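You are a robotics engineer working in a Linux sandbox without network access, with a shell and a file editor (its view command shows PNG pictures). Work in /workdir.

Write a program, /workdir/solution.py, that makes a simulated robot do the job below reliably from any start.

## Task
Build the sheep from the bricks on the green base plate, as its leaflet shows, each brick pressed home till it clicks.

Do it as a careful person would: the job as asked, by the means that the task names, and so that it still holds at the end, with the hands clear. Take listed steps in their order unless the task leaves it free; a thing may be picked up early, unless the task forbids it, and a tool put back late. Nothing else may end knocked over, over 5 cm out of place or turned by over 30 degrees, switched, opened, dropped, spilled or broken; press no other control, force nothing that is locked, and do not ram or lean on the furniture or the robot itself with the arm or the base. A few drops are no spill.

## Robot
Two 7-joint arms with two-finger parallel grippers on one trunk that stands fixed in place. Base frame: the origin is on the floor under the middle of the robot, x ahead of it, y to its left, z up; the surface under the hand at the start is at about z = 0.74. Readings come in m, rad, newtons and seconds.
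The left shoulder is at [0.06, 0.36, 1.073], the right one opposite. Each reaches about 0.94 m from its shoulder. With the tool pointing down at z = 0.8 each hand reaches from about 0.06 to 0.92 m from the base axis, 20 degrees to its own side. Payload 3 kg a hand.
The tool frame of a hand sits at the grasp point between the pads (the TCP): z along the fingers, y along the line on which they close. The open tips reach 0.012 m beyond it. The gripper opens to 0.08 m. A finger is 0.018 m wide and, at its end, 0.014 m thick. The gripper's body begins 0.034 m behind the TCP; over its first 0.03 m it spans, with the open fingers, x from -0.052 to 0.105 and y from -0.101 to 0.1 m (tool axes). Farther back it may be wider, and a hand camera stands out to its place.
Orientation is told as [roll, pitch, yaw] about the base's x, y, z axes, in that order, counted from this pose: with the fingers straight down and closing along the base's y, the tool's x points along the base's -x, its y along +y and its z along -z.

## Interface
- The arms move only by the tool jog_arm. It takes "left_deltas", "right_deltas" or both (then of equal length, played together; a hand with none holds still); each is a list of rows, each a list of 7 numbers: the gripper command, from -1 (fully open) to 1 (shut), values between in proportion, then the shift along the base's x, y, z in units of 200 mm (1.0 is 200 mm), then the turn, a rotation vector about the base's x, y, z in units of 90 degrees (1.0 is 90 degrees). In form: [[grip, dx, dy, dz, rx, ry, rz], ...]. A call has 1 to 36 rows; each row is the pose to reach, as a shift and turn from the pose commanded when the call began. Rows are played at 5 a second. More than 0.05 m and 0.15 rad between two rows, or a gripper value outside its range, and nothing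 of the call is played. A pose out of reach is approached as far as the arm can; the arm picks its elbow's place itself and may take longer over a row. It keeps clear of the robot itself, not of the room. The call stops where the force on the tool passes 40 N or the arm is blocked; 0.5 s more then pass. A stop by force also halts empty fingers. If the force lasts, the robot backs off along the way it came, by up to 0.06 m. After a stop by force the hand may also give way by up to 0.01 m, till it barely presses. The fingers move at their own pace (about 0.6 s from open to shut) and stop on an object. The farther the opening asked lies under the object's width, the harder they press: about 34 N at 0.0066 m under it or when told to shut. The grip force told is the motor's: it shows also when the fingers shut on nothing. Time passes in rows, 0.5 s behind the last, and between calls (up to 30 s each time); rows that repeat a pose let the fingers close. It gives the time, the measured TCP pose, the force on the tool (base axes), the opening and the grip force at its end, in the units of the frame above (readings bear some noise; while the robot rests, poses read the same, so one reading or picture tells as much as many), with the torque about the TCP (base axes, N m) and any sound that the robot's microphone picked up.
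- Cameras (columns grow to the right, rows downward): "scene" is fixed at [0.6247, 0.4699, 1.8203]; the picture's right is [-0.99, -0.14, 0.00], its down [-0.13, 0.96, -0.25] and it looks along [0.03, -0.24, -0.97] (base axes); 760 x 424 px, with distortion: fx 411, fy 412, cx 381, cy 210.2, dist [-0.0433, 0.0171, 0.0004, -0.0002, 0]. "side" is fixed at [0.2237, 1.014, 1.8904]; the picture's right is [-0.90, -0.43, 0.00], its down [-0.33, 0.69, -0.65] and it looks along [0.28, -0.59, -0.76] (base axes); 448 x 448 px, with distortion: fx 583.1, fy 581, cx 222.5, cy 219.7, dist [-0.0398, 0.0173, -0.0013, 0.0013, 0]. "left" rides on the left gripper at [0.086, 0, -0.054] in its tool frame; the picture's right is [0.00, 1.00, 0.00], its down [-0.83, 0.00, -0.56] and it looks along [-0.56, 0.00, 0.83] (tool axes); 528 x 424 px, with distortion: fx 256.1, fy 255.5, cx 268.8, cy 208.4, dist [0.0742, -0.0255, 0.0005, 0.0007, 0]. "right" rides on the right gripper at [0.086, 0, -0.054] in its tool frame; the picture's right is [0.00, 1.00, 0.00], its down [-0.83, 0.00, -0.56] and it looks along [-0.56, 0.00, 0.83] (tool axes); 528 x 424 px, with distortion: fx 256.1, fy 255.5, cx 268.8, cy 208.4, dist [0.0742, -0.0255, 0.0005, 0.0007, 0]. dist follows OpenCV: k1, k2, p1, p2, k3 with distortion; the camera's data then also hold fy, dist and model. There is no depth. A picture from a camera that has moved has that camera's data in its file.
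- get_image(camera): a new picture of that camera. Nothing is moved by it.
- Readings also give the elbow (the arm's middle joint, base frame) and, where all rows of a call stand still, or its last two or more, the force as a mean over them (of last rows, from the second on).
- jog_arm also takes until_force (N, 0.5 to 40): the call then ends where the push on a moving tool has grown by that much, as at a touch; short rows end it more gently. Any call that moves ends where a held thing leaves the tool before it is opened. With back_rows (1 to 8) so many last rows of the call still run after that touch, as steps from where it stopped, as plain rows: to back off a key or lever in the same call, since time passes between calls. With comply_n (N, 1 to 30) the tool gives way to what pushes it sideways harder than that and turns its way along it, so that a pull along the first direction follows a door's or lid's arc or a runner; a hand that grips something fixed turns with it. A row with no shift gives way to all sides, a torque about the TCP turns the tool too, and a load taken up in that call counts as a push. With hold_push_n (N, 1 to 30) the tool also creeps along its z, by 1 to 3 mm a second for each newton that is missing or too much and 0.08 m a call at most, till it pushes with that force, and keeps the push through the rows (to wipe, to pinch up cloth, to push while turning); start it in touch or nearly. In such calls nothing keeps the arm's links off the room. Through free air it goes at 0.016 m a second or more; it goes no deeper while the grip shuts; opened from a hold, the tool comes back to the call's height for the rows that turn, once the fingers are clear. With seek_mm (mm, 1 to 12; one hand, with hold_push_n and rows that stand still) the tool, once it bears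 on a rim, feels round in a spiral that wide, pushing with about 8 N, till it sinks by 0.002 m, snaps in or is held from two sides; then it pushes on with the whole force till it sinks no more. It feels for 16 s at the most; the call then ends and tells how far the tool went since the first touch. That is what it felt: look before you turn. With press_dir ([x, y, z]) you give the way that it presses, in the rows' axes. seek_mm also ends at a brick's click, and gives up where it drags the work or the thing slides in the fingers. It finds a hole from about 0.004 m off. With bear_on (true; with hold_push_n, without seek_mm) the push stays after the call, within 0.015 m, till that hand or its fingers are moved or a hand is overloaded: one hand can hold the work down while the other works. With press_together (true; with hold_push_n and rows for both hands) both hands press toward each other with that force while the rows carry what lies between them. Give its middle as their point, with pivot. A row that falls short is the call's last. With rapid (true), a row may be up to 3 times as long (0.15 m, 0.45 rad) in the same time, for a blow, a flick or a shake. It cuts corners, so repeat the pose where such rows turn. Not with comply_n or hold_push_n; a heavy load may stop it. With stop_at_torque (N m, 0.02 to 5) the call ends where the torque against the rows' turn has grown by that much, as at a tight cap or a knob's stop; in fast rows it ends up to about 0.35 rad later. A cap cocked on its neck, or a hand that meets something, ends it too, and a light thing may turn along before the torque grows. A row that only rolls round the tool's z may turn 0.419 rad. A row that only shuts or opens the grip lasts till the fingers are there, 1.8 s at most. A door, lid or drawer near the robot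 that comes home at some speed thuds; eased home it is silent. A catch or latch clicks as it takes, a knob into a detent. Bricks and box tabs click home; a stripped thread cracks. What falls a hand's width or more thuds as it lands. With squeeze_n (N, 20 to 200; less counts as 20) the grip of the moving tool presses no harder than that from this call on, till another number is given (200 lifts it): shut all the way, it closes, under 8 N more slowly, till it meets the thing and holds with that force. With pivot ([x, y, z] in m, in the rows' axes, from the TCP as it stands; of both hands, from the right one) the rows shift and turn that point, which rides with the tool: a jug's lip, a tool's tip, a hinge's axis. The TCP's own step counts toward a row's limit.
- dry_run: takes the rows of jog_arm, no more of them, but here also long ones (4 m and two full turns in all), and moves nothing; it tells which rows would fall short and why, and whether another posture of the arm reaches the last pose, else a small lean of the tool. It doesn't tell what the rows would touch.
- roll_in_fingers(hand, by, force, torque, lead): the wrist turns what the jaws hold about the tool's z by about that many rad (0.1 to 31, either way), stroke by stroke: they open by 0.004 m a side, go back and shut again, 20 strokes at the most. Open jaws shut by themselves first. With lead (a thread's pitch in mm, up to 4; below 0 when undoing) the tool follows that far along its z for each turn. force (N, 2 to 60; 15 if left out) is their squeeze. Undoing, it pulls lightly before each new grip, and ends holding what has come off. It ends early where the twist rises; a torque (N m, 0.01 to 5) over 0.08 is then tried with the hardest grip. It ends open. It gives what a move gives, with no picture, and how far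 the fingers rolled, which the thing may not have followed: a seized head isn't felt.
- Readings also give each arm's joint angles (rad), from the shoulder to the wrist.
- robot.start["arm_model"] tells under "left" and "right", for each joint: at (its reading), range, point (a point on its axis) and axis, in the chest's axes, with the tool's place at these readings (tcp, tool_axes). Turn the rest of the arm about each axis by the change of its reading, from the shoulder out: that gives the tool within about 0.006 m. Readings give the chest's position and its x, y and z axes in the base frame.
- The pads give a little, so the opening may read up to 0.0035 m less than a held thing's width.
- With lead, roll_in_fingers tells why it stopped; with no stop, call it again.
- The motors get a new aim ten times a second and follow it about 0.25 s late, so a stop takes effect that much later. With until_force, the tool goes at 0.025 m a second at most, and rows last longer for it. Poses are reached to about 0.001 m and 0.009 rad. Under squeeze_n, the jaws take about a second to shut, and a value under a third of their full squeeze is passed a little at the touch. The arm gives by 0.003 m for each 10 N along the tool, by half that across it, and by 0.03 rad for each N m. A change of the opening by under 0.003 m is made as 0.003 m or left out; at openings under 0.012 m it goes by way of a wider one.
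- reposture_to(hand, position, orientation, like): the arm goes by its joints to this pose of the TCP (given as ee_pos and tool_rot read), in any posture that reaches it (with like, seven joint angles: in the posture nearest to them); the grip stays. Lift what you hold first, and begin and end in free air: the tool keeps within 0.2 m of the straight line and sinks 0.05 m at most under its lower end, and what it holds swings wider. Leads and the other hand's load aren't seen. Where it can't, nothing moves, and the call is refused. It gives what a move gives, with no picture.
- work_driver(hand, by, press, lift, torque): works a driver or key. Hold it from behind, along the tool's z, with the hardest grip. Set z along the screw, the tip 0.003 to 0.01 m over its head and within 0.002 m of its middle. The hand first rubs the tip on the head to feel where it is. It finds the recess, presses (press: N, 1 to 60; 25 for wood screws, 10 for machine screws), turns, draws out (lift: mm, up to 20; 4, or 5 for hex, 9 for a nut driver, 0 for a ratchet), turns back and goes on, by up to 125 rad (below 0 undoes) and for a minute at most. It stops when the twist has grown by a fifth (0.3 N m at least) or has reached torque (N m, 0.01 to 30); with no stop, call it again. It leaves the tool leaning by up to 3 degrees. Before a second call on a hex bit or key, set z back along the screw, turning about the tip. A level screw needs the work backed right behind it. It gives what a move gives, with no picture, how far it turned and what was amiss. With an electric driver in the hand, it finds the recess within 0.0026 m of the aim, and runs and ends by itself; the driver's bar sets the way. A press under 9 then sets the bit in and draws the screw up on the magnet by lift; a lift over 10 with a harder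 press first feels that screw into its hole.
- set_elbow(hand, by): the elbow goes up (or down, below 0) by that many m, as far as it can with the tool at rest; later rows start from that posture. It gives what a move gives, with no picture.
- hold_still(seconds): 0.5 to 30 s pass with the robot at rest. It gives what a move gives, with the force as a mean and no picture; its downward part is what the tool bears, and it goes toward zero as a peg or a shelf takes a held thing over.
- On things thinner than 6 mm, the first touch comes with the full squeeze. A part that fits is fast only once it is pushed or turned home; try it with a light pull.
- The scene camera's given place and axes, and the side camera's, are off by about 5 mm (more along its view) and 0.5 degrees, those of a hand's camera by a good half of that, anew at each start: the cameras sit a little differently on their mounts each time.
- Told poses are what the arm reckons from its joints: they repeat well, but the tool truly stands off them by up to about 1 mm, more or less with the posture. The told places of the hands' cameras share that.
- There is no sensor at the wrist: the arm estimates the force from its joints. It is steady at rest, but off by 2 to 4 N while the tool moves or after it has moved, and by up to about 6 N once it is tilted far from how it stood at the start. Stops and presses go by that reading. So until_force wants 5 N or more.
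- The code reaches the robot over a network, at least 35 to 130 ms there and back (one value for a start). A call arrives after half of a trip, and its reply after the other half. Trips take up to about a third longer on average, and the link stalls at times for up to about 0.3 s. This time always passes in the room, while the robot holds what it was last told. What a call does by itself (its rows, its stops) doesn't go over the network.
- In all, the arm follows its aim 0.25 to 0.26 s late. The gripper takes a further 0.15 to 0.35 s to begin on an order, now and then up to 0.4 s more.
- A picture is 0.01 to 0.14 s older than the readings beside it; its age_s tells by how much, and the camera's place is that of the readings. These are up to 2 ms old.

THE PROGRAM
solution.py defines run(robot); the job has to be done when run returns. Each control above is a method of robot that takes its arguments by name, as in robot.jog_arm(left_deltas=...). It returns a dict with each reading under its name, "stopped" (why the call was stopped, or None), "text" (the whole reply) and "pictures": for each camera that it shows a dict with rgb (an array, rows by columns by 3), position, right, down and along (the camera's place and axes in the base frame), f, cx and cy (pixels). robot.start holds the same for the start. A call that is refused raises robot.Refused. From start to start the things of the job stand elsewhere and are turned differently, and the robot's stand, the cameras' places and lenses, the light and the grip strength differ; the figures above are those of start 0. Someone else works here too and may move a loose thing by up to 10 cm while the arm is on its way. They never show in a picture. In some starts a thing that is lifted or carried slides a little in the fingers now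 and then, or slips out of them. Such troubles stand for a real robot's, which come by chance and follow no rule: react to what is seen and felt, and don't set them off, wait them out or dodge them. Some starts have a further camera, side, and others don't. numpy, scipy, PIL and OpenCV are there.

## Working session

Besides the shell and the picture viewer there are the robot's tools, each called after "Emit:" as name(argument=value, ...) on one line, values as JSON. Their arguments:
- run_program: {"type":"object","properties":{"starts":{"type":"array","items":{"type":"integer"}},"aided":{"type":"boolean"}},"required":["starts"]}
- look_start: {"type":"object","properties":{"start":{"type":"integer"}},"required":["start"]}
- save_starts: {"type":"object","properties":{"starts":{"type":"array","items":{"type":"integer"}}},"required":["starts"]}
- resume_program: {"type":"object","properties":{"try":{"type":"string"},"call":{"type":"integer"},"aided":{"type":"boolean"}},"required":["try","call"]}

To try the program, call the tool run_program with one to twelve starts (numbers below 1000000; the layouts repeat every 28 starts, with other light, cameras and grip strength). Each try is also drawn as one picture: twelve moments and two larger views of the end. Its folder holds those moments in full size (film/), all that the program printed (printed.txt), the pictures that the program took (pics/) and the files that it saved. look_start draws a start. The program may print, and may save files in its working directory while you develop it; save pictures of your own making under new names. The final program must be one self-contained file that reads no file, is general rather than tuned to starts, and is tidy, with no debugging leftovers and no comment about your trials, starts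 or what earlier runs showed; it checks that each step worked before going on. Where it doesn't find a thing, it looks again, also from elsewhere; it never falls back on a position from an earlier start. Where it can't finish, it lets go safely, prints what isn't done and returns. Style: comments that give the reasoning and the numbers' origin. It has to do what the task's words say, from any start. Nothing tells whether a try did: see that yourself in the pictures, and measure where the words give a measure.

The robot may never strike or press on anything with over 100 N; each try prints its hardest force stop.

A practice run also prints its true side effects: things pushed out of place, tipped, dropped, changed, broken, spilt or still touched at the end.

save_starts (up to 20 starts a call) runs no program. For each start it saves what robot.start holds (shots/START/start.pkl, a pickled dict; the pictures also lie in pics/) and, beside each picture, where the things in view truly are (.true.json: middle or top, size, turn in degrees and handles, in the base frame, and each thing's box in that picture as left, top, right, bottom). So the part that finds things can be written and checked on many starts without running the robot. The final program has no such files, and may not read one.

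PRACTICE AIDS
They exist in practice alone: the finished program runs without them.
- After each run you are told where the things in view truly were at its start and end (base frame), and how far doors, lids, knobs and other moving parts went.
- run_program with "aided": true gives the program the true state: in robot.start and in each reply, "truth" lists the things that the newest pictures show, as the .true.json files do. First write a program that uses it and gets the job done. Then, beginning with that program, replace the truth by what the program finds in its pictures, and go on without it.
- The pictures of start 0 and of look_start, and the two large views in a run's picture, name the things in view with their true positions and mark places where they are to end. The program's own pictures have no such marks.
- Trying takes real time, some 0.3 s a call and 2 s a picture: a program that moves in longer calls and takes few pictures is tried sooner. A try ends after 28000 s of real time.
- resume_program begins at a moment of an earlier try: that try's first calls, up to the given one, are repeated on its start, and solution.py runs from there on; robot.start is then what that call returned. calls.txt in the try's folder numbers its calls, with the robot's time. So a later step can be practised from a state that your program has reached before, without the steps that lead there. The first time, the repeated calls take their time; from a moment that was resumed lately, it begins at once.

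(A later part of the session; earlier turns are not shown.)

```bash
cd /workdir && cat src/a_geom.py src/b_view.py src/c_hand.py
```

```text
import contextlib
import functools
import itertools
import re

import cv2
import numpy as np
from scipy.spatial import ConvexHull
from scipy.spatial.transform import Rotation

# ----------------------------------------------------------------------------
# Frames (4 x 4 matrices; metres and radians throughout)
# ----------------------------------------------------------------------------


def frame(xyz=(0, 0, 0), turn=(0, 0, 0)):
    """A frame from its origin and a rotation vector."""
    t = np.eye(4)
    t[:3, :3] = cv2.Rodrigues(np.array(turn, float))[0]
    t[:3, 3] = xyz
    return t


def flat(x, y, z, yaw):
    return frame((x, y, z), (0, 0, yaw))


def inverse(t):
    r = np.eye(4)
    r[:3, :3] = t[:3, :3].T
    r[:3, 3] = -t[:3, :3].T @ t[:3, 3]
    return r


def apply(t, points):
    return np.asarray(points) @ t[:3, :3].T + t[:3, 3]


def rotvec(t):
    return Rotation.from_matrix(t[:3, :3]).as_rotvec()


def yaw_of(t):
    return np.arctan2(t[1, 0], t[0, 0])


def wrap(angle, period=2 * np.pi):
    return (angle + period / 2) % period - period / 2


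def raised(t, height):
    return frame((0, 0, height)) @ t


def box(x, y, z):
    """Corners of a box from its (low, high) extents."""
    return np.array(list(itertools.product(x, y, z)), float)


class Solid:
    """A convex body: its corners and the planes that bound it."""

    def __init__(self, corners, planes=None):
        self.corners = np.asarray(corners, float)
        if planes is None:
            planes = np.unique(ConvexHull(self.corners).equations.round(7), axis=0)
        self.planes = planes

    def moved(self, t):
        return Solid(apply(t, self.corners), self.planes @ inverse(t))

    def surface(self, spacing):
        """Points spread over its faces."""
        axes = [np.linspace(low, high, int((high - low) / spacing) + 2)
                for low, high in zip(self.corners.min(axis=0), self.corners.max(axis=0))]
        grid = np.stack(np.meshgrid(*axes), axis=-1).reshape(-1, 3)
        return np.vstack([self.corners, grid[np.abs(self.depth(grid)) < spacing / 3]])

    def lift_needed(self, points, margin):
        """How far the points must rise to pass over the body, grown by margin."""
        low, high = self.corners.min(axis=0) - margin, self.corners.max(axis=0) + margin
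        points = points[(points < high).all(axis=1) & (points[:, :2] > low[:2]).all(axis=1)]
        planes = self.planes[self.planes[:, 2] > -0.01]
        within = margin - points @ planes[:, :3].T - planes[:, 3]
        return (within / np.maximum(planes[:, 2], 1e-6)).min(axis=1).max(initial=0.0)

    def heights_at(self, x, y):
        """Where a plumb line enters the body from below, and where it leaves it."""
        planes = self.planes[np.abs(self.planes[:, 2]) > 0.01]
        z = -planes @ (x, y, 0, 1) / planes[:, 2]
        return z[planes[:, 2] < 0].max(), z[planes[:, 2] > 0].min()

    def depth(self, points):
        """How deep each point lies inside the body; below 0 outside."""
        return -(points @ self.planes[:, :3].T + self.planes[:, 3]).max(axis=-1)

    def hides(self, points, eye, margin):
        """Which points the body, grown by margin, hides from the eye."""
        out = points @ self.planes[:, :3].T + self.planes[:, 3] - margin
        rate = (eye - points) @ self.planes[:, :3].T
        cross = -out / np.where(np.abs(rate) < 1e-12, 1e-12, rate)
        enter = np.where(rate < 0, cross, 0).max(axis=1)
        leave = np.where(rate >= 0, cross, 1).min(axis=1)
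        return np.maximum(enter, 0) < leave


# ----------------------------------------------------------------------------
# The bricks
# ----------------------------------------------------------------------------

TABLE = 0.74          # the height of its top
PITCH = 0.016         # from stud to stud
LAYER = 0.0064        # a plate's height; a brick has three
PLAY = 0.00027        # a bevelled wall shows this far inside the stud grid
STUD_HEIGHT = 0.004
STUD_RADIUS = 0.0047
HOLE_RADIUS = 0.00285
SLOPE_LIP = 0.007     # the upright strip at the foot of a slope


class Model:
    """Bodies, studs and the edges a camera can see, in a frame of their own.

    Each row of edges is one sample: its point, its tangent, and 1 if the edge is
    known to be darker on its inner side, as the rim of a stud's hole is.
    """

    def __init__(self, solids, studs, edges):
        self.solids, self.studs, self.edges = solids, studs, edges

    def moved(self, t):
        edges = np.c_[apply(t, self.edges[:, :3]), self.edges[:, 3:6] @ t[:3, :3].T, self.edges[:, 6]]
        return Model([s.moved(t) for s in self.solids], apply(t, self.studs), edges)

    def __add__(self, other):
        return Model(self.solids + other.solids, np.vstack([self.studs, other.studs]),
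                     np.vstack([self.edges, other.edges]))

    def seen_edges(self, eye, blockers=()):
        """The edge samples in sight of the eye; blockers are other solids."""
        edges = self.edges
        for solids, margin in ((self.solids, -0.00015), (blockers, 0.0005)):
            for solid in solids:
                edges = edges[~solid.hides(edges[:, :3], eye, margin)]
        # A stud's hole shows only from above it.
        sight = eye - edges[:, :3]
        shown = (edges[:, 6] == 0) | (sight[:, 2] > 0.15 * np.linalg.norm(sight, axis=1))
        edges, sight = edges[shown], sight[shown]
        # A stud hides a point if the line of sight passes it below its top.
        if len(self.studs) and len(edges) and sight[:, 2].min() > 0:
            run = sight[:, None, :2] / sight[:, None, 2:]
            away = self.studs[None] - edges[:, None, :3]
            rise = (away[..., :2] * run).sum(-1) / np.maximum((run ** 2).sum(-1), 1e-9)
            top = away[..., 2] + STUD_HEIGHT
            rise = np.clip(rise, np.maximum(away[..., 2], 0), top)
            miss = np.linalg.norm(away[..., :2] - run * rise[..., None], axis=-1)
            edges = edges[~((miss < STUD_RADIUS + 0.0003) & (top > 0.0005)).any(axis=1)]
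        return edges


def line_samples(a, b, dark=False):
    """A sample each millimetre, sparing the corners, where edges meet."""
    a, b = np.array(a, float), np.array(b, float)
    length = np.linalg.norm(b - a)
    along = np.arange(0.001, length - 0.0008, 0.001)[:, None]
    way = (b - a) / length
    return np.c_[a + along * way, np.tile([*way, dark], (len(along), 1))]


def circle_samples(middle, radius, count, dark=False):
    angle = (np.arange(count) + 0.5) * 2 * np.pi / count
    cos, sin, zero = np.cos(angle), np.sin(angle), np.zeros(count)
    return np.c_[middle + radius * np.c_[cos, sin, zero], -sin, cos, zero, zero + dark]


class Shape:
    """A kind of brick. Its frame sits in the middle of its underside, x along
    its length; a slope falls toward +x."""

    def __init__(self, long, wide, layers, form="box"):
        self.form, self.height, self.thin = form, layers * LAYER, layers == 1
        self.half = np.array([long, wide]) * PITCH / 2 - PLAY
        self.size = np.array([*2 * self.half, self.height + STUD_HEIGHT])
        self.middle = np.array([0, 0, self.size[2] / 2])
        # The turn after which the shape looks the same again.
        self.period = 2 * np.pi / (1 if form == "slope" else 4 if long == wide else 2)
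        (hx, hy), h = self.half, self.height
        columns = (np.arange(long) - (long - 1) / 2) * PITCH
        rows = (np.arange(wide) - (wide - 1) / 2) * PITCH
        if form == "round":
            edges = [circle_samples((0, 0, z), hx, 96) for z in (0, h)]
            corners = np.vstack([circle_samples((0, 0, z), hx, 24)[:, :3] for z in (0, h)])
        else:
            side = [(-hx, 0), (hx, 0), (hx, h), (-hx, h)]
            if form == "slope":
                side[2:3] = [(hx, SLOPE_LIP), (0, h)]
                columns = columns[:1]
            corners = [(x, y, z) for x, z in side for y in (-hy, hy)]
            edges = [line_samples((x, -hy, z), (x, hy, z)) for x, z in side]
            for (x0, z0), (x1, z1) in zip(side, side[1:] + side[:1]):
                edges += [line_samples((x0, y, z0), (x1, y, z1)) for y in (-hy, hy)]
        studs = np.array([(x, y, h) for x in columns for y in rows])
        edges += [circle_samples(s + (0, 0, STUD_HEIGHT), HOLE_RADIUS, 16, True) for s in studs]
        self.model = Model([Solid(corners)], studs, np.vstack(edges))
        ring = np.vstack([circle_samples((0, 0, z), STUD_RADIUS, 8)[:, :3]
                          for z in (0, STUD_HEIGHT)])
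        self.outlines = [self.model.solids[0].corners] + [s + ring for s in studs]
        self.hull = Solid(np.vstack(self.outlines))
        self.skin = self.hull.surface(0.006)

    def between_walls(self, axis):
        """The part that lies between two opposite faces, where jaws can hold it. From
        front to back, that is no more of a slope than the strip at its foot."""
        extents = [(-self.half[0], self.half[0]), (-self.half[1], self.half[1]), (0, self.height)]
        if self.form == "slope" and axis == 0:
            extents[2] = (0, SLOPE_LIP)
        if self.form == "slope" and axis == 2:
            extents[0] = (-self.half[0], 0)
        return Solid(box(*extents))


BASE = Shape(10, 6, 1)
SHAPES = {
    "2x2 brick": Shape(2, 2, 3), "2x3 brick": Shape(3, 2, 3), "2x4 brick": Shape(4, 2, 3),
    "1x2 brick": Shape(2, 1, 3), "slope": Shape(2, 2, 3, "slope"),
    "round brick": Shape(2, 2, 3, "round"), "2x2 plate": Shape(2, 2, 1),
    "2x4 plate": Shape(4, 2, 1), "2x6 plate": Shape(6, 2, 1), "1x4 plate": Shape(4, 1, 1),
}


class Step:
    """One brick of the leaflet and its seat in the base plate's frame. Where it
    goes in beside another, aside is the way that leads off that one."""

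    def __init__(self, colour, shape, x, y, layer, quarter_turns=0, aside=(0, 0)):
        self.kind, self.shape = (colour, shape), SHAPES[shape]
        self.name, self.aside = f"{colour} {shape}", np.array([*aside, 0.0])
        self.seat = flat(x * PITCH, y * PITCH, (1 + layer) * LAYER, quarter_turns * np.pi / 2)

    def studs_under(self, studs):
        """Those of the studs that this brick sits on."""
        local = np.abs(apply(inverse(self.seat), studs))
        return studs[(local < [*self.shape.half, 0.001]).all(axis=1)]


# The leaflet's steps 2 to 10, in its order (step 1 is the base plate). A brick's
# middle is counted in studs from the plate's middle, x toward the sheep's head,
# and its underside in plate heights above the plate.
SHEEP = [
    Step("black", "2x2 brick", -2, 0, 0),                      # 2: hind legs
    Step("black", "2x2 brick", 2, 0, 0),                       #    forelegs
    Step("white", "2x6 plate", 0, 0, 3),                       # 3: belly
    Step("white", "2x4 brick", -2, 0, 4),                      # 4: lower body
    Step("white", "2x4 brick", 2, 0, 4, aside=(1, 0)),
    Step("white", "slope", -3, 0, 7, 2),                       # 5: rump
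    Step("white", "2x4 brick", 0, 0, 7, aside=(1, 0)),         #    upper body
    Step("white", "2x2 brick", 3, 0, 7, aside=(1, 0)),
    Step("white", "2x4 plate", 0, 0, 10),                      # 6: back
    Step("red", "2x2 plate", 3, 0, 10, aside=(1, 0)),          #    collar
    Step("black", "2x3 brick", 3.5, 0, 11),                    # 7: head
    Step("black", "1x4 plate", 2.5, 0, 14, 1),                 # 8: ears
    Step("black", "slope", 4, 0, 14, aside=(1, 0)),            #    face
    Step("white", "1x2 brick", 2.5, 0, 15, 1, aside=(-1, 0)),  # 9: tuft
    Step("yellow", "round brick", -4, -2, 0, aside=(0, -1)),   # 10: by the rump
]
KINDS = sorted({step.kind for step in SHEEP})
# BUILT[n] is the base plate with the first n bricks on it.
BUILT = list(itertools.accumulate((step.shape.model.moved(step.seat) for step in SHEEP),
                                  initial=BASE.model))


# ----------------------------------------------------------------------------
# The hand (tool axes: z along the fingers, y across the jaws, the camera at +x)
# ----------------------------------------------------------------------------

TIP = 0.012           # the fingertips reach this far beyond the tool's origin
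FULL_OPENING = 0.08
# The gripper's body, the camera, the box opposite it, and the wrist.
HAND_BODY = np.vstack([Solid(box(*extents)).surface(0.01) for extents in (
    ((-0.025, 0.025), (-0.101, 0.101), (-0.115, -0.034)),
    ((0.025, 0.105), (-0.017, 0.017), (-0.095, -0.054)),
    ((-0.052, -0.025), (-0.017, 0.017), (-0.095, -0.054)),
    ((-0.06, 0.06), (-0.06, 0.06), (-0.25, -0.115)))])


def finger_solids(opening):
    """Each finger as its pad and the shank that flares out above it."""
    solids = []
    for side in (-1, 1):
        y = side * (opening / 2 + np.array([0, 0.0145, 0.006, 0.011, 0.027]))
        solids.append(Solid(box((-0.009, 0.009), y[:2], (-0.007, TIP))))
        solids.append(Solid(np.vstack([box((-0.009, 0.009), (y[2], y[1]), (-0.006,)),
                                       box((-0.011, 0.011), y[3:], (-0.022, -0.04))])))
    return solids


@functools.lru_cache(maxsize=64)
def hand_points(opening):
    """Points all over the hand, to test it against what stands on the table."""
    return np.vstack([HAND_BODY, *(finger.surface(0.005) for finger in finger_solids(opening))])


def pad_edges(opening):
    """The outline of the dark rubber pads as the hand's camera sees it, run round
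    anticlockwise. The sizes are measured on the gripper."""
    half, top, end = 0.009, -0.006, 0.0089
    edges = []
    for side in (-1, 1):
        inner, back, side_back = side * (opening / 2 + np.array([0.002, 0.0085, 0.0094]))
        for a, b in (((half, inner, end), (half, side_back, end)),
                     ((half, side_back, end), (half, side_back, top)),
                     ((half, back, top), (-half, back, top)),
                     ((-half, back, top), (-half, inner, top))):
            edges.append(line_samples(*(a, b)[::-side], dark=True))
    return np.vstack(edges)


# ----------------------------------------------------------------------------
# Pictures, and fitting models to their edges
# ----------------------------------------------------------------------------


class View:
    """A picture with its camera's frame (x right, y down, z along the view)."""

    def __init__(self, picture, tool, mount, opening):
        self.tool, self.camera = tool, tool @ mount
        self.fingers = [solid.moved(tool) for solid in finger_solids(opening)]
        self.carried = []
        self.focal = np.array([picture["f"], picture.get("fy", picture["f"])])
        self.centre = np.array([picture["cx"], picture["cy"]])
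        self.dist = np.array(picture.get("dist", np.zeros(5)), float)
        self.image = cv2.GaussianBlur(np.asarray(picture["rgb"], np.float32), (0, 0), 0.7)
        self.size = np.array(self.image.shape[1::-1])

    @property
    def eye(self):
        return self.camera[:3, 3]

    def pixels(self, local):
        """Pixels of points given in the camera's frame (OpenCV's lens model)."""
< truncated lines 342-483 >
...own origin."""
    moved = frame(turn=(0, 0, yaw)) @ pose
    moved[:3, 3] = pose[:3, 3] + (x, y, 0)
    return moved


def fit_on_table(view, model, pose, shift=0.003, turn=0.05, blockers=()):
    """Refine the pose of a thing that lies on the table; gives it and its quality."""
    pixel = np.linalg.norm(view.eye - pose[:3, 3]) / view.focal[0]
    size = np.linalg.norm(model.edges[:, :2], axis=1).max()
    grid = steps_within(shift, max(pixel, shift / 8))
    turned = [slid(pose, 0, 0, yaw) for yaw in steps_within(turn, max(pixel / size, turn / 6))]
    shifts = np.zeros((len(grid) ** 2, 4, 4))
    shifts[:, :2, 3] = list(itertools.product(grid, grid))
    pose = best_pose(view, view.edges_of(model, pose, blockers),
                     (np.array(turned)[:, None] + shifts).reshape(-1, 4, 4))
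    back = inverse(view.camera)
    x, quality = fit_edges([(view, view.edges_of(model, pose, blockers),
                             lambda x: back @ slid(pose, *x))], (0.005, 0.005, 0.2))
    return slid(pose, *x), quality


def fit_in_space(views, model, pose, spread, blockers=(), **options):
    """Refine a pose in all six ways; spread holds three shifts and three turns."""
    x, quality = fit_edges([(view, view.edges_of(model, pose, blockers),
                             lambda x, seen=inverse(view.camera) @ pose: seen @ frame(x[:3], x[3:]))
                            for view in views], spread, **options)
    return pose @ frame(x[:3], x[3:]), quality


def told_camera(picture):
    u, _, vt = np.linalg.svd(np.array([picture[k] for k in ("right", "down", "along")]).T)
    camera = np.eye(4)
    camera[:3, :3], camera[:3, 3] = u @ vt, picture["position"]
    return camera


def fit_mount(view, opening):
    """Where the camera truly sits on the hand, from where it sees the pads.

    Its told place is off by some 3 mm and 0.3 degrees. The pads fix it best right
    between the jaws, which is where it matters. Gives the mount and its quality.
    """
    edges, grid = pad_edges(opening), steps_within(0.011, 0.0008)
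    shifts = np.tile(np.eye(4), (len(grid) ** 3, 1, 1))
    shifts[:, :3, 3] = list(itertools.product(grid, grid, grid))
    seen = inverse(view.camera) @ best_pose(view, edges, view.tool @ shifts)
    x, quality = fit_edges([(view, edges, lambda x: frame(x[:3], x[3:]) @ seen)],
                           [0.003] * 6)
    return inverse(frame(x[:3], x[3:]) @ seen), quality


def level_mount(view, opening, model, plate):
    """A better mount from the pads and the base plate together. The plate is
    wide and lies at a known height, so it tells the distance that the pads can't."""
    seen, lying = inverse(view.camera) @ view.tool, inverse(view.tool)
    x, _ = fit_edges([(view, pad_edges(opening), lambda x: seen @ frame(x[:3], x[3:6])),
                      (view, view.edges_of(model, plate),
                       lambda x: seen @ frame(x[:3], x[3:6]) @ lying @ slid(plate, *x[6:]))],
                     [0.003] * 6 + [0.005, 0.005, 0.1])
    return inverse(seen @ frame(x[:3], x[3:6]))


# ----------------------------------------------------------------------------
# Moving a hand. Its pose is (x, y, z, yaw, tilt): the jaws always stay level,
# and a tilt above 0 swings the camera up, so that it looks more steeply down.
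# ----------------------------------------------------------------------------

UP = np.array([0, 0, 1.0, 0, 0])
JAW_ROOM = 0.008  # the jaws open this much wider than a brick
EMPTY = 0.004     # jaws that have shut this far hold nothing
UPPER_ARM, FOREARM = 0.327, 0.393  # from joint to joint, by the arm's model


class Snag(Exception):
    """Something went otherwise than planned, so the step must be begun afresh."""


class Stopped(Snag):
    """The hand has met something."""


class OutOfReach(Snag):
    """The arm has fallen short of a pose."""


class Lost(Snag):
    """A brick lies in some unknown way near a spot; with None for that, anywhere."""

    def __init__(self, step, spot):
        super().__init__(f"the {step.name} has gone astray")
        self.step, self.spot = step, spot


def tool_frame(pose):
    return flat(*pose[:4]) @ frame(turn=(0, pose[4], 0)) @ np.diag([-1.0, 1, -1, 1])


def pose_of(tool):
    yaw = np.arctan2(-tool[0, 1], tool[1, 1])
    forward = tool[0, 2] * np.cos(yaw) + tool[1, 2] * np.sin(yaw)
    return np.array([*tool[:3, 3], yaw, np.arctan2(-forward, -tool[2, 2])])


def pose_bringing(held, target):
    """The hand's pose that brings a brick, held thus in the tool's frame, to the target."""
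    pose = pose_of(target @ inverse(held))
    pose[:3] += target[:3, 3] - (tool_frame(pose) @ held)[:3, 3]
    return pose


def jaw_width(shape, held):
    """The width of a brick between the jaws, as held in the tool's frame."""
    return shape.size[np.abs(held[1, :3]).argmax()]


def squared(shape, lying):
    """How a brick is held, in the tool's frame, once the jaws have shut on it as it
    lay: they turn it till its walls are flat on the pads, and centre it."""
    line = lying[1, :3]
    axis = np.abs(line).argmax()
    wall = lying[:3, :3] @ (line * ((1, 1, 0) if shape.form == "round" and axis < 2 else np.eye(3)[axis]))
    turn = np.cross(wall, (0, 1, 0))
    held = frame(turn=turn * np.arctan2(np.linalg.norm(turn), wall[1]) / max(np.linalg.norm(turn), 1e-9)) @ lying
    held[1, 3] -= apply(held, shape.middle)[1]
    return held


def is_near(pose, other, shift, turn):
    return (np.abs(pose - other) < [shift] * 3 + [turn] * 2).all()


def between(start, goal, count):
    """Even steps from start to goal, without the start."""
    return np.linspace(start, goal, int(np.ceil(max(count, 1))) + 1)[1:]


class Hand:
    """One arm with its gripper and camera. While it holds a brick, load is that
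    brick's step and held its pose in the tool's frame."""

    def __init__(self, robot, side):
        self.robot, self.side = robot, side
        model = robot.start["arm_model"][side]
        self.shoulder = np.add(model["point"][0], robot.start["chest position"])
        # The last joint turns 164 degrees either way from this yaw (counted from
        # the direction in which the arm points).
        self.middle_yaw = np.mean(model["range"][6]) * np.sign(model["axis"][6][2])
        self.easy_joints = robot.start[f"{side}_joint angles"]
        self.sounds, self.load, self.held, self.unreached = [], None, None, []
        self.note(robot.start)
        self.aim, self.commanded, self.asked_opening = self.pose, self.tool, self.opening
        self.mount = inverse(self.tool) @ told_camera(robot.start["pictures"][side])
        self.calibrated = self.levelled = self.stuck = False
        self.bias = np.zeros(2)  # how far seats prove to lie off where they are seen: ahead, left

    def note(self, reply):
        turn = Rotation.from_euler("xyz", reply[f"{self.side}_tool_rot"]).as_rotvec()
        self.tool = frame(reply[f"{self.side}_ee_pos"], turn) @ tool_frame(np.zeros(5))
        self.pose = self.unwound(pose_of(self.tool))
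        self.opening = reply[f"{self.side}_opening"]
        _, _, self.upper_arm_roll, _, self.forearm_roll, *_ = reply[f"{self.side}_joint angles"]
        self.force = np.array(reply[f"{self.side}_contact_force"])
        self.sounds += re.findall("click|pop", str(reply.get("heard", "")))

    def polar(self, pose):
        """A pose as (radius, bearing, z, twist, tilt) about the shoulder; the twist
        tells how far the wrist stands from the middle of its range."""
        x, y = pose[:2] - self.shoulder[:2]
        bearing = np.arctan2(y, x)
        return np.array([np.hypot(x, y), bearing, pose[2],
                         wrap(pose[3] - bearing - self.middle_yaw), pose[4]])

    def from_polar(self, polar):
        radius, bearing, z, twist, tilt = polar
        x, y = self.shoulder[:2] + radius * np.array([np.cos(bearing), np.sin(bearing)])
        return np.array([x, y, z, bearing + self.middle_yaw + twist, tilt])

    def unwound(self, pose):
        """The same pose with its yaw counted as the wrist must turn to get there."""
        return self.from_polar(self.polar(pose))

    def reaches(self, pose, spare=0.0):
        """Whether the arm can take a pose with its elbow up. By its model the wrist's joint
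        lies 0.207 m behind the tool and 0.088 m aside, and gets 0.2 to 0.719 m from the shoulder."""
        axis = tool_frame(pose)[:3, 2]
        out = pose[:3] - 0.207 * axis - self.shoulder
        aside = out - axis * (out @ axis)
        wrist = out - 0.088 * aside / np.linalg.norm(aside)
        stretch = np.linalg.norm(wrist)
        # Swung in by more than 1.1 rad, the elbow comes too near the trunk.
        inward = -np.sign(self.shoulder[1]) * np.arctan2(wrist[1], wrist[0])
        if inward > 1.1 or not 0.215 + spare < stretch < 0.712 - spare:
            return False
        # The forearm's axis is kinked by 0.21 rad against the line from the elbow.
        dip = np.arcsin(-wrist[2] / stretch) + 0.21 + np.arccos(
            (FOREARM ** 2 + stretch ** 2 - UPPER_ARM ** 2) / (2 * FOREARM * stretch))
        forearm = flat(0, 0, 0, np.arctan2(wrist[1], wrist[0])) @ frame(turn=(0, dip, 0))
        _, swerve, rise = axis @ forearm[:3, :3]
        # The wrist lifts the fingers 0.58 rad out of that line at most. It can point them
        # sideways only while they hang below it, or it flips over; and that twists the tool.
        return (rise < 0.48 - 3 * spare and abs(swerve) < 0.2 + 2 * max(0.1 - rise, 0)
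                and abs(self.polar(pose)[3] + 1.2 * swerve) < 2.65 - 5 * spare
                and not any(is_near(self.unwound(pose), other, 0.02, 0.15) for other in self.unreached))

    def row(self, shift, turn):
        """A row of jog_arm, which counts in units of 0.2 m and 90 degrees."""
        grip = float(np.clip(1 - 2 * self.asked_opening / FULL_OPENING, -1, 1))
        return [grip, *np.divide(shift, 0.2), *np.divide(turn, np.pi / 2)]

    def play(self, poses, **options):
        """Run through poses and come to rest at the last; raises Snag if stopped."""
        # 16 rows turn by less than half a turn, so their rotation vectors never wrap.
        for first in range(0, len(poses), 16):
            part, back = np.array(poses[first:first + 16]), inverse(self.commanded)
            # The robot keeps its commanded pose to 0.1 mm and 1 mrad. Finer poses would be
            # rounded there, and from call to call the two accounts would drift apart.
            part[:, :3] = part[:, :3].round(4)
            part[:, 3:] += wrap(part[:, 3:]).round(3) - wrap(part[:, 3:])
            rows = [self.row(pose[:3] - self.commanded[:3, 3], rotvec(tool_frame(pose) @ back))
                    for pose in [*part, part[-1]]]
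            try:
                reply = self.robot.jog_arm(**{f"{self.side}_deltas": rows}, **options)
            except self.robot.Refused as refusal:
                raise OutOfReach(f"a move of the {self.side} arm was refused") from refusal
            self.note(reply)
            short = next((key for key in reply if "out of reach" in key), None)
            trouble = reply["stopped"] or short
            self.stuck |= bool(short)
            self.aim = self.pose if trouble else part[-1]
            self.commanded = self.tool if trouble else tool_frame(self.aim)
            if self.load and ("left the tool" in str(trouble) or self.opening < EMPTY):
                step, self.load = self.load, None
                raise Lost(step, self.pose[:3])
            if trouble:
                raise (OutOfReach if short else Stopped)(f"the {self.side} arm stopped: {trouble}")

    def sweep(self, poses):
        """Run through poses in free air. Left to itself the arm lets its elbow wander
        round, and in the end jams its shoulder; so the elbow is set upright on the way."""
        for first in range(0, len(poses), 16):
            self.play(poses[first:first + 16])
            if abs(self.upper_arm_roll) > 0.4:
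                with contextlib.suppress(self.robot.Refused):
                    self.note(self.robot.set_elbow(hand=self.side, by=0.2))

    @property
    def tangled(self):
        """Whether the arm has fallen short of a pose, is wound up, or has its jaws off level."""
        return (self.stuck or abs(self.upper_arm_roll) > 1.4 or abs(self.forearm_roll) > 2
                or abs(self.commanded[2, 1]) > 0.05)

    def untangle(self, goal):
        """Rise as the hand stands, draw back toward a pose high up, and only there let
        the joints swing round to the posture that they had at the start."""
        rise, way = np.array([0, 0, 0.12]), goal[:3] - self.pose[:3]
        for shifts in (between(0 * rise, rise, 6), between(0 * rise, way - rise, np.linalg.norm(way - rise) / 0.04)):
            self.note(self.robot.jog_arm(**{f"{self.side}_deltas": [self.row(shift, (0, 0, 0)) for shift in shifts]}))
        with contextlib.suppress(self.robot.Refused):
            self.note(self.robot.reposture_to(hand=self.side, position=list(goal[:3]), like=self.easy_joints,
                                              orientation=[0, goal[4], wrap(goal[3])]))
        self.aim, self.commanded, self.stuck = self.pose, self.tool, False

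    def move(self, goal, stride=0.04, **options):
        """Go straight to a pose."""
        way = self.unwound(goal) - self.aim
        count = max(np.linalg.norm(way[:3]) / stride, np.linalg.norm(way[3:]) / 0.12)
        self.play(between(self.aim, self.aim + way, count), **options)

    def set_opening(self, opening):
        self.asked_opening = opening
        self.play([self.aim] * 3)

    def lower(self, goal):
        """Go down to a pose, or till something is touched; tells whether it got there."""
        with contextlib.suppress(Stopped):
            self.move(goal, 0.004, until_force=12)
        return self.pose[2] < goal[2] + 0.002

    def let_go(self, opening):
        """Open the jaws so wide, and rise clear of what they held."""
        self.load = None
        self.set_opening(min(opening, FULL_OPENING))
        self.move(self.aim + 0.04 * UP, 0.01)

    def look(self):
        picture = self.robot.get_image(camera=self.side)["pictures"][self.side]
        if not self.calibrated and self.opening > FULL_OPENING - 0.002:
            mount, quality = fit_mount(View(picture, self.tool, self.mount, self.opening), self.opening)
            if quality > 0.6:
                self.mount, self.calibrated = mount, True
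        view = View(picture, self.tool, self.mount, self.opening)
        if self.load:
            view.carried = [self.load.shape.hull.moved(self.tool @ self.held)]
        return view

    def points(self):
        """Points all over the hand and what it holds, in the tool's frame."""
        points = hand_points(round(max(self.opening, self.asked_opening), 3))
        if self.load:
            points = np.vstack([points, apply(self.held, self.load.shape.skin)])
        return points
```

```bash
cd /workdir && sed -n 20,175p src/b_view.py
```

```text
    @property
    def eye(self):
        return self.camera[:3, 3]

    def pixels(self, local):
        """Pixels of points given in the camera's frame (OpenCV's lens model)."""
        depth = np.maximum(local[..., 2], 1e-3)
        x, y = local[..., 0] / depth, local[..., 1] / depth
        k1, k2, p1, p2, k3 = self.dist
        # The polynomial folds back far outside the picture, so it is capped there.
        r2 = np.minimum(x * x + y * y, 2.0)
        radial = 1 + r2 * (k1 + r2 * (k2 + r2 * k3))
        bent = np.stack([x * radial + 2 * p1 * x * y + p2 * (r2 + 2 * x * x),
                         y * radial + 2 * p2 * x * y + p1 * (r2 + 2 * y * y)], axis=-1)
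        return bent * self.focal + self.centre

    def project(self, points):
        return self.pixels(apply(inverse(self.camera), points))

    def inside(self, pixels, border=3):
        return ((pixels >= border) & (pixels <= self.size - 1 - border)).all(axis=-1)

    def on_level(self, pixels, z):
        """Where the pixels' lines of sight meet the height z."""
        bent = ((np.asarray(pixels, float) - self.centre) / self.focal).reshape(-1, 1, 2)
        plain = cv2.undistortPoints(bent, np.eye(3), self.dist).reshape(-1, 2)
        rays = np.c_[plain, np.ones(len(plain))] @ self.camera[:3, :3].T
        return self.eye + rays * ((z - self.eye[2]) / np.minimum(rays[:, 2], -1e-3))[:, None]

    def edges_of(self, model, pose, blockers=()):
        """The edge samples of a model at this pose that the picture can show."""
        back = inverse(pose)
        others = [s.moved(back) for s in [*self.fingers, *blockers]]
        edges = model.seen_edges(apply(back, self.eye), others)
        return edges[self.inside(self.project(apply(pose, edges[:, :3])), 6)]

    def across(self, edges, to_camera):
        """Pixels of edge samples, and the directions across the edges there
        (outward on a circle seen from above)."""
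        points, tangents = edges[:, :3], edges[:, 3:6]
        at = self.pixels(apply(to_camera, points))
        along = self.pixels(apply(to_camera, points + 1e-4 * tangents)) - at
        along /= np.maximum(np.linalg.norm(along, axis=1, keepdims=True), 1e-9)
        return at, np.c_[-along[:, 1], along[:, 0]]

    def contrast(self, at, normals, dark, reach):
        """Offsets across each edge (pixels) and the colour's slope at them."""
        offsets = np.arange(-reach - 0.5, reach + 0.6, 0.5)
        spots = at[:, None] + normals[:, None] * offsets[:, None]
        sideways = 0.8 * np.c_[normals[:, 1], -normals[:, 0]][:, None]
        colour = sum(cv2.remap(self.image, (spots + k * sideways).astype(np.float32), None,
                               cv2.INTER_CUBIC, borderMode=cv2.BORDER_REPLICATE)
                     for k in (-1, 0, 1)) / 3
        return offsets[1:-1], steepness(colour[:, 2:] - colour[:, :-2], dark[:, None])


FAINT_EDGE = 5.0  # grey levels a pixel: some five times what the grain gives
# The share of a model's edges that is found. The right thing gives 0.5 to 0.8, and down
# to 0.3 where it is black on black or white on white; a wrong place gives about 0.2.
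GOOD_FIT, POOR_FIT = 0.42, 0.27


def steepness(change, dark):
    """The size of a change of colour. Where the inner side is known to be dark,
    only a rise counts; that tells a hole's rim from the stud's outer edge."""
    fits = (dark == 0) | (change.sum(axis=-1) > 0)
    return np.linalg.norm(change, axis=-1) * fits


def sureness(slope):
    return slope ** 2 / (slope ** 2 + FAINT_EDGE ** 2)


def edge_offsets(view, at, normals, dark, reach):
    """For each sample the offset to the clearest edge nearby, and how sure that is."""
    offsets, slope = view.contrast(at, normals, dark, np.ceil(reach) + 0.5)
    left, mid, right = slope[:, :-2], slope[:, 1:-1], slope[:, 2:]
    peak = (mid >= left) & (mid > right)
    bend = np.minimum(left - 2 * mid + right, -1e-6)
    where = offsets[1:-1] + np.clip(0.25 * (left - right) / bend, -0.25, 0.25)
    merit = peak * np.sqrt(mid) * sureness(mid) * np.exp(-(where / reach) ** 2)
    best = np.arange(len(at)), merit.argmax(axis=1)
    return where[best], (peak * sureness(mid))[best]


def fit_edges(terms, spread, reaches=(2, 1.5, 1, 1)):
    """Find the parameters that lay model edges on the edges of pictures.

    terms holds (view, edges, function from the parameters to the model's frame
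    in the camera's). The parameters start at 0, and spread tells how far each
    is expected to stray from there. Each round seeks the edges within one of the
    reaches (pixels). Gives the parameters and the share of edge found.
    """
    spread = np.array(spread, float)
    x = np.zeros(len(spread))
    terms = [term for term in terms if len(term[1])]
    if not terms:
        return x, 0.0
    for reach in reaches:
        rows, misses, weights = [], [], []
        for view, edges, to_camera in terms:
            now = to_camera(x)
            at, normals = view.across(edges, now)
            offset, sure = edge_offsets(view, at, normals, edges[:, 6], reach)
            row = np.zeros((len(at), len(x)))
            for k, nudge in enumerate(np.eye(len(x)) * 1e-5):
                nudged = to_camera(x + nudge)
                if not np.array_equal(nudged, now):
                    shift = view.pixels(apply(nudged, edges[:, :3])) - at
                    row[:, k] = (shift * normals).sum(axis=1) / 1e-5
            rows.append(row)
            misses.append(offset)
            weights.append(sure)
        rows, misses, weights = np.vstack(rows), np.hstack(misses), np.hstack(weights)
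        change = np.zeros(len(x))
        for _ in range(6):
            # Cauchy weights shed samples that caught a wrong edge. A sample counts
            # as good to one pixel only, since its neighbours share its error.
            w = weights / (1 + ((misses - rows @ change) / (0.4 * reach)) ** 2)
            change = np.linalg.solve(rows.T @ (rows * w[:, None]) + np.diag(spread ** -2),
                                     rows.T @ (w * misses) - x / spread ** 2)
        x += change
    return x, float(np.mean(weights * np.exp(-((misses - rows @ change) / 0.7) ** 2)))


def best_pose(view, edges, poses):
    """Of many poses of a model, the one whose edges meet the most contrast."""
    if len(edges) == 0:
        return poses[len(poses) // 2]
    edges = edges[np.random.default_rng(0).permutation(len(edges))[:400]]
    points = edges[:, :3]
    to_camera = inverse(view.camera) @ np.array(poses)
    _, normals = view.across(edges, to_camera[len(poses) // 2])
    at = view.pixels(points @ to_camera[:, :3, :3].transpose(0, 2, 1) + to_camera[:, None, :3, 3])
    ahead, behind = (cv2.remap(view.image, (at + k * normals).astype(np.float32), None,
                               cv2.INTER_LINEAR, borderMode=cv2.BORDER_REPLICATE)
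                     for k in (0.7, -0.7))
    slope = steepness(ahead - behind, edges[:, 6]) / 1.4
    return poses[(slope / (slope + 2 * FAINT_EDGE)).mean(axis=1).argmax()]


def steps_within(limit, step):
    count = int(round(limit / step))
    return np.arange(-count, count + 1) * step


def slid(pose, x, y, yaw):
    """A pose shifted over the table and turned about its own origin."""
    moved = frame(turn=(0, 0, yaw)) @ pose
    moved[:3, 3] = pose[:3, 3] + (x, y, 0)
    return moved


def fit_on_table(view, model, pose, shift=0.003, turn=0.05, blockers=()):
    """Refine the pose of a thing that lies on the table; gives it and its quality."""
```

```bash
cd /workdir && cat src/d_find.py src/e_table.py
```

```text
# ----------------------------------------------------------------------------
# Finding bricks in a picture
# ----------------------------------------------------------------------------

# Colours that can't be told apart pixel by pixel go together.
FAMILIES = (("red",), ("yellow",), ("black", "white"))


def silhouette(view, bodies, grow=0):
    """The pixels that convex bodies cover, each given by its corners."""
    mask = np.zeros(view.image.shape[:2], np.uint8)
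    for corners in bodies:
        local = apply(inverse(view.camera), corners)
        if local[:, 2].min() > 0.005:
            ring = cv2.convexHull(np.clip(view.pixels(local), -2000, 2000).astype(np.float32))
            cv2.fillConvexPoly(mask, np.round(ring * 16).astype(np.int32), 1, shift=4)
    return grown(mask, grow)


def grown(mask, by):
    kernel = cv2.getStructuringElement(cv2.MORPH_ELLIPSE, (2 * abs(by) + 1,) * 2)
    return (cv2.dilate if by > 0 else cv2.erode)(mask.astype(np.uint8), kernel) > 0


class Colours:
    """A picture's pixels sorted by colour.

    Light and colour cast change from picture to picture, so each pixel is held
    against the table round it, in logarithms: its lightness, blue against red, and
    green against both. A shadow changes the first alone. On the blue-grey table,
    white and black read about -0.3 in blue, wood -0.8, red and yellow -1.5. In green,
    red reads -0.55, yellow +0.35 and the base plate +0.7.
    """

    def __init__(self, view, hidden, likely_table):
        red, green, blue = np.log(cv2.GaussianBlur(view.image, (0, 0), 0.7) + 6).transpose(2, 0, 1)
        shades = np.dstack([(red + green + blue) / 3, blue - red, green - (red + blue) / 2])
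        sample = likely_table & ~hidden
        usual = np.median(shades[sample if sample.sum() > 2000 else ~hidden], axis=0)
        coarse, shown = shades[::4, ::4], ~hidden[::4, ::4]
        table = usual
        for _ in range(3):
            off = coarse - table
            near = shown & (np.hypot(off[..., 1], off[..., 2]) < 0.12) & (np.abs(off[..., 0]) < 0.5)
            weight = near.astype(np.float32)
            total = cv2.GaussianBlur(coarse * weight[..., None], (0, 0), 8) + 0.01 * usual
            table = total / (cv2.GaussianBlur(weight, (0, 0), 8) + 0.01)[..., None]
        off = shades - cv2.resize(table, tuple(view.size))
        self.light, blue, green = off.transpose(2, 0, 1)
        thing = (np.hypot(blue, green) > 0.16) | (self.light > 0.45) | (self.light < -0.68)
        self.table = ~thing & ~hidden
        thing &= ~hidden
        grey, dark = (blue > -0.6) & (np.abs(green) < 0.3), self.light < -0.55
        self.masks = {"red": thing & (blue < -0.85) & (green < -0.28), "green": thing & (green > 0.3) & (blue > -0.85),
                      "yellow": thing & (blue < -0.95) & (green > 0.08), "black": thing & grey & dark,
                      "white": thing & grey & ~dark & (np.abs(green) < 0.08)}
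        self.hidden = hidden

    def bare_share(self, outline):
        """How much of an outline shows bare table."""
        core = grown(outline, -1)
        return (core & self.table).sum() / max(core.sum(), 1)

    def prevails(self, colour, outline):
        """Whether a brick is of this colour. Glare whitens up to half of a black one."""
        core = grown(outline, -1) & ~self.hidden
        return (core & self.masks[colour]).sum() > (0.62 if colour == "white" else 0.35) * core.sum()


class Brick:
    """A brick as seen lying loose. Its distance tells from how far it was
    seen; it is doubtful once a closer look has failed to show it."""

    def __init__(self, kind, pose, distance=np.inf):
        self.kind, self.shape, self.pose = kind, SHAPES[kind[1]], pose
        self.distance, self.doubtful = distance, False
        self.place, self.hull = apply(pose, self.shape.middle), self.shape.hull.moved(pose)
        # A stray is one that doesn't stand on the table, studs up.
        self.stray = bool(pose[2, 2] < 0.995 or pose[2, 3] > TABLE + 0.004)

    def stood_up(self):
        """The same brick, taken to stand flat on the table."""
        return Brick(self.kind, flat(*self.pose[:2, 3], TABLE, yaw_of(self.pose)), 0.25)

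    def outline(self, view, grow=0):
        return silhouette(view, [apply(self.pose, body) for body in self.shape.outlines], grow)

    def overlaps(self, other):
        return any((np.abs(apply(inverse(a.pose), b.place)[:2]) < a.shape.half + 0.004).all()
                   for a, b in ((self, other), (other, self)))


def middle_of(blob):
    return np.argwhere(blob).mean(axis=0)[::-1]


def rough_poses(view, shape, merit, middle):
    """Poses of a shape whose outlines gather the most merit from the pixels near
    the middle of a blob, with that merit. A slope gets one for each quarter turn."""
    start = view.on_level(middle, TABLE + shape.height / 2)[0]
    pixel = np.linalg.norm(start - view.eye) / view.focal[0]
    # Worked at 1.5 mm a pixel at the finest.
    scale = min(1.0, pixel / 0.0015)
    half = int((np.linalg.norm(shape.half) + 0.08) / pixel * scale)
    window = cv2.warpAffine(merit, np.c_[np.eye(2) * scale, half - middle * scale], (2 * half,) * 2)

    def settled(pose):
        """Slide the outline that the shape has at a pose to where it gathers most."""
        corners = (view.project(apply(pose, shape.hull.corners)) - middle) * scale
        low = np.floor(corners.min(axis=0))
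        size = np.ceil(corners.max(axis=0) - low).astype(int) + 1
        if size.max() >= 2 * half:
            return -np.inf, pose
        stencil = np.zeros(size[::-1], np.float32)
        ring = cv2.convexHull((corners - low).astype(np.float32))
        cv2.fillConvexPoly(stencil, np.round(ring * 16).astype(np.int32), 1.0, shift=4)
        _, gain, _, at = cv2.minMaxLoc(cv2.matchTemplate(window, stencil, cv2.TM_CCORR))
        before, after = view.on_level(middle + np.array([low, np.subtract(at, half)]) / scale
                                      + (corners.mean(axis=0) - low) / scale, start[2])
        return gain / scale ** 2, slid(pose, *(after - before)[:2], 0)

    guesses = [settled(flat(*start[:2], TABLE, yaw)) for yaw in np.arange(0, shape.period - 0.01, np.radians(10))]
    sectors = 4 if shape.form == "slope" else 1
    best = [max(guesses[k * len(guesses) // sectors:(k + 1) * len(guesses) // sectors], key=lambda guess: guess[0])
            for k in range(sectors)]
    # Seen from near by, an outline changes as it slides, so it is drawn anew.
    return [settled(settled(pose)[1]) for _, pose in best]


def best_brick(view, colours, blob, family):
    """The brick that best explains a blob, by its outline and by its edges."""
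    area, guesses = blob.sum(), []
    for kind in KINDS:
        own = blob & colours.masks[kind[0]]
        if kind[0] in family and own.sum() > 0.15 * area:
            # Glare whitens a black slope and shade blackens a white wall, so the
            # family's other colour counts too. Bare table counts against.
            merit = (0.7 * blob + 0.3 * own - 1.0 * colours.table - 0.05).astype(np.float32)
            guesses += [(gain / area, kind, pose)
                        for gain, pose in rough_poses(view, SHAPES[kind[1]], merit, middle_of(blob))]
    best, best_score, most = None, 0, max((guess[0] for guess in guesses), default=0)
    for gain, kind, pose in guesses:
        if gain < most - 0.15:
            continue
        shape = SHAPES[kind[1]]
        turn = np.pi / 4 if shape.form == "round" else 0.18
        pose, quality = fit_on_table(view, shape.model, pose, 0.004, turn)
        brick = Brick(kind, pose, np.linalg.norm(pose[:3, 3] - view.eye))
        outline = brick.outline(view)
        bare = colours.bare_share(outline)
        score = quality + (outline & blob).sum() / area - 2 * bare
        brick.quality, brick.score = quality, score  #DEV
        if quality > GOOD_FIT and bare < 0.15 and colours.prevails(kind[0], outline) and score > best_score:
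            best, best_score = brick, score
    return best


def stands_free(view, colours, brick, explained):
    """Whether a brick is seen whole, and with nothing round it but the table and other
    bricks. That tells it from one in print, and from a piece of something else."""
    outline = brick.outline(view)
    ring = grown(outline, 7) & ~grown(outline, 3) & ~colours.hidden
    brick.more = round((ring & ~explained & colours.masks[brick.kind[0]]).sum() / max(ring.sum(), 1), 2)  #DEV
    brick.ring = round((ring & (colours.table | explained)).sum() / max(ring.sum(), 1), 2)  #DEV
    return (view.inside(view.project(brick.hull.corners), 7).all()
            and (outline & colours.hidden).sum() < 0.04 * outline.sum()
            and (ring & colours.table).sum() > 0.4 * ring.sum()
            and (ring & (colours.table | explained)).sum() > 0.88 * ring.sum())


def find_bricks(view, colours, known):
    """The bricks in a picture, leaving out blobs that lie within the known pixels."""
    found = []
    for family in FAMILIES:
        rest = np.any([colours.masks[colour] for colour in family], axis=0)
        # A blob of several bricks gives them up one by one.
        for _ in range(3):
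            count, labels = cv2.connectedComponents(grown(grown(rest, -2), 2).astype(np.uint8))
            rest = np.zeros_like(rest)
            for blob in (labels == k for k in range(1, count)):
                distance = np.linalg.norm(view.on_level(middle_of(blob), TABLE)[0] - view.eye)
                area = (blob & ~known).sum() * (distance / view.focal[0]) ** 2
                # The smallest brick shows 5 square cm, and a few together 150.
                if distance > 0.7 or not 0.00025 < area < 0.015:
                    continue
                brick = best_brick(view, colours, blob, family)
                if brick:
                    found.append(brick)
                    rest |= blob & ~brick.outline(view, 2)
    explained = np.any([known, *(brick.outline(view, 2) for brick in found)], axis=0)
    return [brick for brick in found if stands_free(view, colours, brick, explained)]


def fit_plate(view, colours, model, pose, shift=0.006, turn=0.05):
    """Refine the pose of the base plate with what is built on it; None if it isn't there.
    Its studs also match a row off, so its outline must fit the green as well."""
    pose, quality = fit_on_table(view, model, pose, shift, turn, view.carried)
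    outline = silhouette(view, [apply(pose, BASE.hull.corners)])
    shown = outline & ~colours.hidden & ~silhouette(view, [apply(pose, s.corners) for s in model.solids[1:]], 3)
    # Seen flatter than about 25 degrees, the plate mirrors the light and looks like table.
    pixels = np.argwhere(shown)
    if len(pixels):
        way = view.on_level(pixels[:, ::-1], TABLE) - view.eye
        shown[tuple(pixels.T)] = -way[:, 2] > 0.4 * np.linalg.norm(way, axis=1)
    green = colours.masks["green"]
    within, beside = (green & shown).sum(), (green & grown(outline, 16) & ~grown(outline, 3)).sum()
    fit_plate.stats = (round(quality, 2), round((grown(colours.table, -2) & shown).sum() / max(shown.sum(), 1), 3), round(within / max(shown.sum(), 1), 2), round(beside / max(within, 1), 3))  #DEV
    bare = (grown(colours.table, -2) & shown).sum()
    fits = bare < 0.02 * shown.sum() and within > 0.4 * shown.sum() and beside < 0.02 * within
    return pose if fits and quality > POOR_FIT else None


def find_plate(view, colours, model, yaw):
    """The pose of the base plate with what is built on it, or None. Of the two ways
    round that it can be taken, the one nearer to the given yaw is."""
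    green = grown(grown(colours.masks["green"], -2), 2)
    merit = (green - 1.0 * colours.table - 0.05).astype(np.float32)
    count, labels = cv2.connectedComponents(grown(green, 12).astype(np.uint8))
    for blob in sorted((green & (labels == k) for k in range(1, count)), key=np.sum, reverse=True):
        for _, pose in rough_poses(view, BASE, merit, middle_of(blob)) if blob.sum() > 800 else ():
            pose = slid(pose, 0, 0, yaw + wrap(yaw_of(pose) - yaw, np.pi) - yaw_of(pose))
            pose = fit_plate(view, colours, model, pose, turn=0.1)
            if pose is not None and view.inside(view.project(apply(pose, BASE.hull.corners))).all():
                return pose
    return None


# ----------------------------------------------------------------------------
# What is known of the table
# ----------------------------------------------------------------------------

CELL = 0.005
MAP_CORNER, MAP_SIZE = np.array([0.1, -0.9]), np.array([220, 420])
MAP_SPOTS = np.dstack([*(np.indices(MAP_SIZE) * CELL + MAP_CORNER[:, None, None]),
                       np.full(MAP_SIZE, TABLE)])
# Till more is known, the stretch right before the robot is taken for table.
AHEAD = (np.abs(MAP_SPOTS[..., :2] - (0.52, 0.1)) < (0.2, 0.5)).all(axis=-1)
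LOW_THING = 0.04  # the height allowed for whatever else lies about
NEAR = 0.3        # within this distance a picture shows the studs even of a black brick


def cells_of(points):
    index = np.clip(np.round((points[..., :2] - MAP_CORNER) / CELL), 0, MAP_SIZE - 1).astype(int)
    return index[..., 0], index[..., 1]


class Obstacles:
    """Bodies and a map of heights that the hand must stay above."""

    def __init__(self, solids, heights):
        self.solids, self.heights = solids, heights

    def lift_needed(self, points, margin):
        """How far the points must rise to be clear; 0 if they are."""
        return max(0.0, (self.heights[cells_of(points)] - points[:, 2]).max(),
                   *(solid.lift_needed(points, margin) for solid in self.solids))


class Table:
    """The loose bricks, the base plate with the count of bricks built on it, and
    a map of where nothing else stands."""

    def __init__(self):
        self.bricks, self.plate, self.plate_moved, self.built = [], None, False, 0
        self.heading = -np.pi / 2  # the way that the sheep's head points
        self.clear, self.top = np.zeros((2, *MAP_SIZE), bool)
        self.heights = np.full(MAP_SIZE, TABLE + LOW_THING)

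    def sheep(self, count):
        """The bodies of the plate and of the first count bricks on it."""
        if self.plate is None:
            return []
        return [BASE.hull.moved(self.plate),
                *(step.shape.hull.moved(self.plate @ step.seat) for step in SHEEP[:count])]

    def obstacles(self, built=None, bricks=None):
        """What stands on the table, or will with so much built and these bricks loose."""
        loose = [brick.hull for brick in (self.bricks if bricks is None else bricks)]
        return Obstacles(self.sheep(self.built if built is None else built) + loose, self.heights)

    def colours(self, view, solids):
        """A picture's colours, without the pixels of the hand and of these bodies."""
        hidden = silhouette(view, [solid.corners for solid in view.fingers + view.carried + solids], 4)
        pixels = np.indices(view.size[::-1] // 4)[::-1].reshape(2, -1).T * 4
        spots = view.on_level(pixels, TABLE)
        likely = (AHEAD | (self.heights == TABLE))[cells_of(spots)]
        likely = cv2.resize(likely.reshape(view.size[::-1] // 4).astype(np.uint8), tuple(view.size)) > 0
        things = silhouette(view, [solid.corners for solid in self.obstacles().solids])
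        return Colours(view, hidden, likely & ~things)

    def seek_plate(self, view):
        """Look for the plate anywhere in a picture; tells whether it was found."""
        plate = find_plate(view, self.colours(view, []), BUILT[self.built], self.heading)
        if plate is not None:
            self.plate, self.heading, self.plate_moved = plate, yaw_of(plate), False
        return plate is not None

    def track_plate(self, view):
        """Follow the plate's small shifts in a picture, which needn't show all of it."""
        plate = fit_plate(view, self.colours(view, []), BUILT[self.built], self.plate)
        trace('plate', *fit_plate.stats)  #DEV
        self.plate_moved = plate is None
        if self.plate_moved:
            raise Snag("the base plate isn't where it was")
        self.plate, self.heading = plate, yaw_of(plate)

    def absorb(self, view):
        """Bring all up to date with a picture."""
        colours = self.colours(view, self.sheep(self.built)[1:])
        if self.plate is None or colours.bare_share(silhouette(view, [self.sheep(0)[0].corners])) > 0.15:
            if self.seek_plate(view):
                colours = self.colours(view, self.sheep(self.built)[1:])
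        known = silhouette(view, [solid.corners for solid in self.sheep(self.built)], 2)
        self.bricks = [brick for brick in self.bricks if not view.inside(view.project(brick.place), 8)
                       or colours.bare_share(brick.outline(view)) < 0.3]
        for brick in self.bricks:
            if brick.distance < 0.8 * np.linalg.norm(brick.place - view.eye):
                known |= brick.outline(view, 3)
        for new in find_bricks(view, colours, known):
            rivals = [old for old in self.bricks if old.overlaps(new)]
            if all(new.distance < 1.25 * old.distance for old in rivals):
                self.bricks = [old for old in self.bricks if old not in rivals] + [new]
        self.map(view, colours)
        on_table = grown(self.top, 8) & (self.heights <= TABLE + LOW_THING)
        self.bricks = [brick for brick in self.bricks if on_table[cells_of(brick.place)]]

    def map(self, view, colours):
        """Mark bare table as clear, and also the ground under what is known from near by."""
        known = self.obstacles(0, [brick for brick in self.bricks if brick.distance < NEAR])
        free = grown(colours.table, -1) | silhouette(view, [solid.corners for solid in known.solids], 3)
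        local = apply(inverse(view.camera), MAP_SPOTS)
        pixels = view.pixels(local)
        seen = view.inside(pixels) & (local[..., 2] > 0) & (np.linalg.norm(local, axis=-1) < 0.7)
        column, row = np.round(pixels[seen]).astype(int).T
        self.clear[seen] |= free[row, column]
        # Floor and walls can look like the table, but they don't join up with it.
        _, labels = cv2.connectedComponents(grown(self.clear, -2).astype(np.uint8))
        self.top = grown(np.isin(labels, labels[AHEAD & (labels > 0)]), 2)
        # A thing wider than 0.2 m at the back is a card or the wall. A card leans back
        # by 30 degrees, so a ramp a little steeper than 60 degrees covers it.
        taken = grown(grown(~self.top, -1), 1)
        at_back = taken & np.maximum.accumulate(self.top, axis=0) & (MAP_SPOTS[..., 0] > 0.6)
        wide = cv2.blur(at_back.astype(np.float32), (41, 7)) > 0.9
        wide = at_back & (cv2.dilate(wide.astype(np.uint8), np.ones((7, 41))) > 0)
        depth = np.cumsum(np.maximum.accumulate(wide, axis=0), axis=0) * CELL
        tall = cv2.dilate(depth * np.tan(np.radians(62)), np.ones((3, 9)))
        self.heights = TABLE + np.maximum(LOW_THING * grown(taken, 1), tall)

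    def forget_surplus(self, before, missing):
        """Keep no more bricks of a kind than should stand about, those known before first.
        The missing one has fallen, and may have been taken for one of another kind."""
        wanted, kept = [step.kind for step in SHEEP[self.built:]], []
        wanted.remove(missing.kind)
        for brick in sorted(self.bricks, key=lambda brick: not any(
                old.kind == brick.kind and old.overlaps(brick) for old in before)):
            if brick.kind in wanted and not brick.stray:
                wanted.remove(brick.kind)
                kept.append(brick)
        self.bricks = kept

    def free_spots(self):
        """Spots for laying a brick down, and the room round each."""
        taken = (self.heights > TABLE).astype(np.uint8)
        for solid in self.obstacles(built=0).solids:
            cv2.fillConvexPoly(taken, cv2.convexHull(np.int32(cells_of(solid.corners))[::-1].T.copy()), 1)
        room = cv2.distanceTransform(1 - taken, cv2.DIST_L2, 5) * CELL
        return MAP_SPOTS[::4, ::4].reshape(-1, 3), room[::4, ::4].ravel()
```

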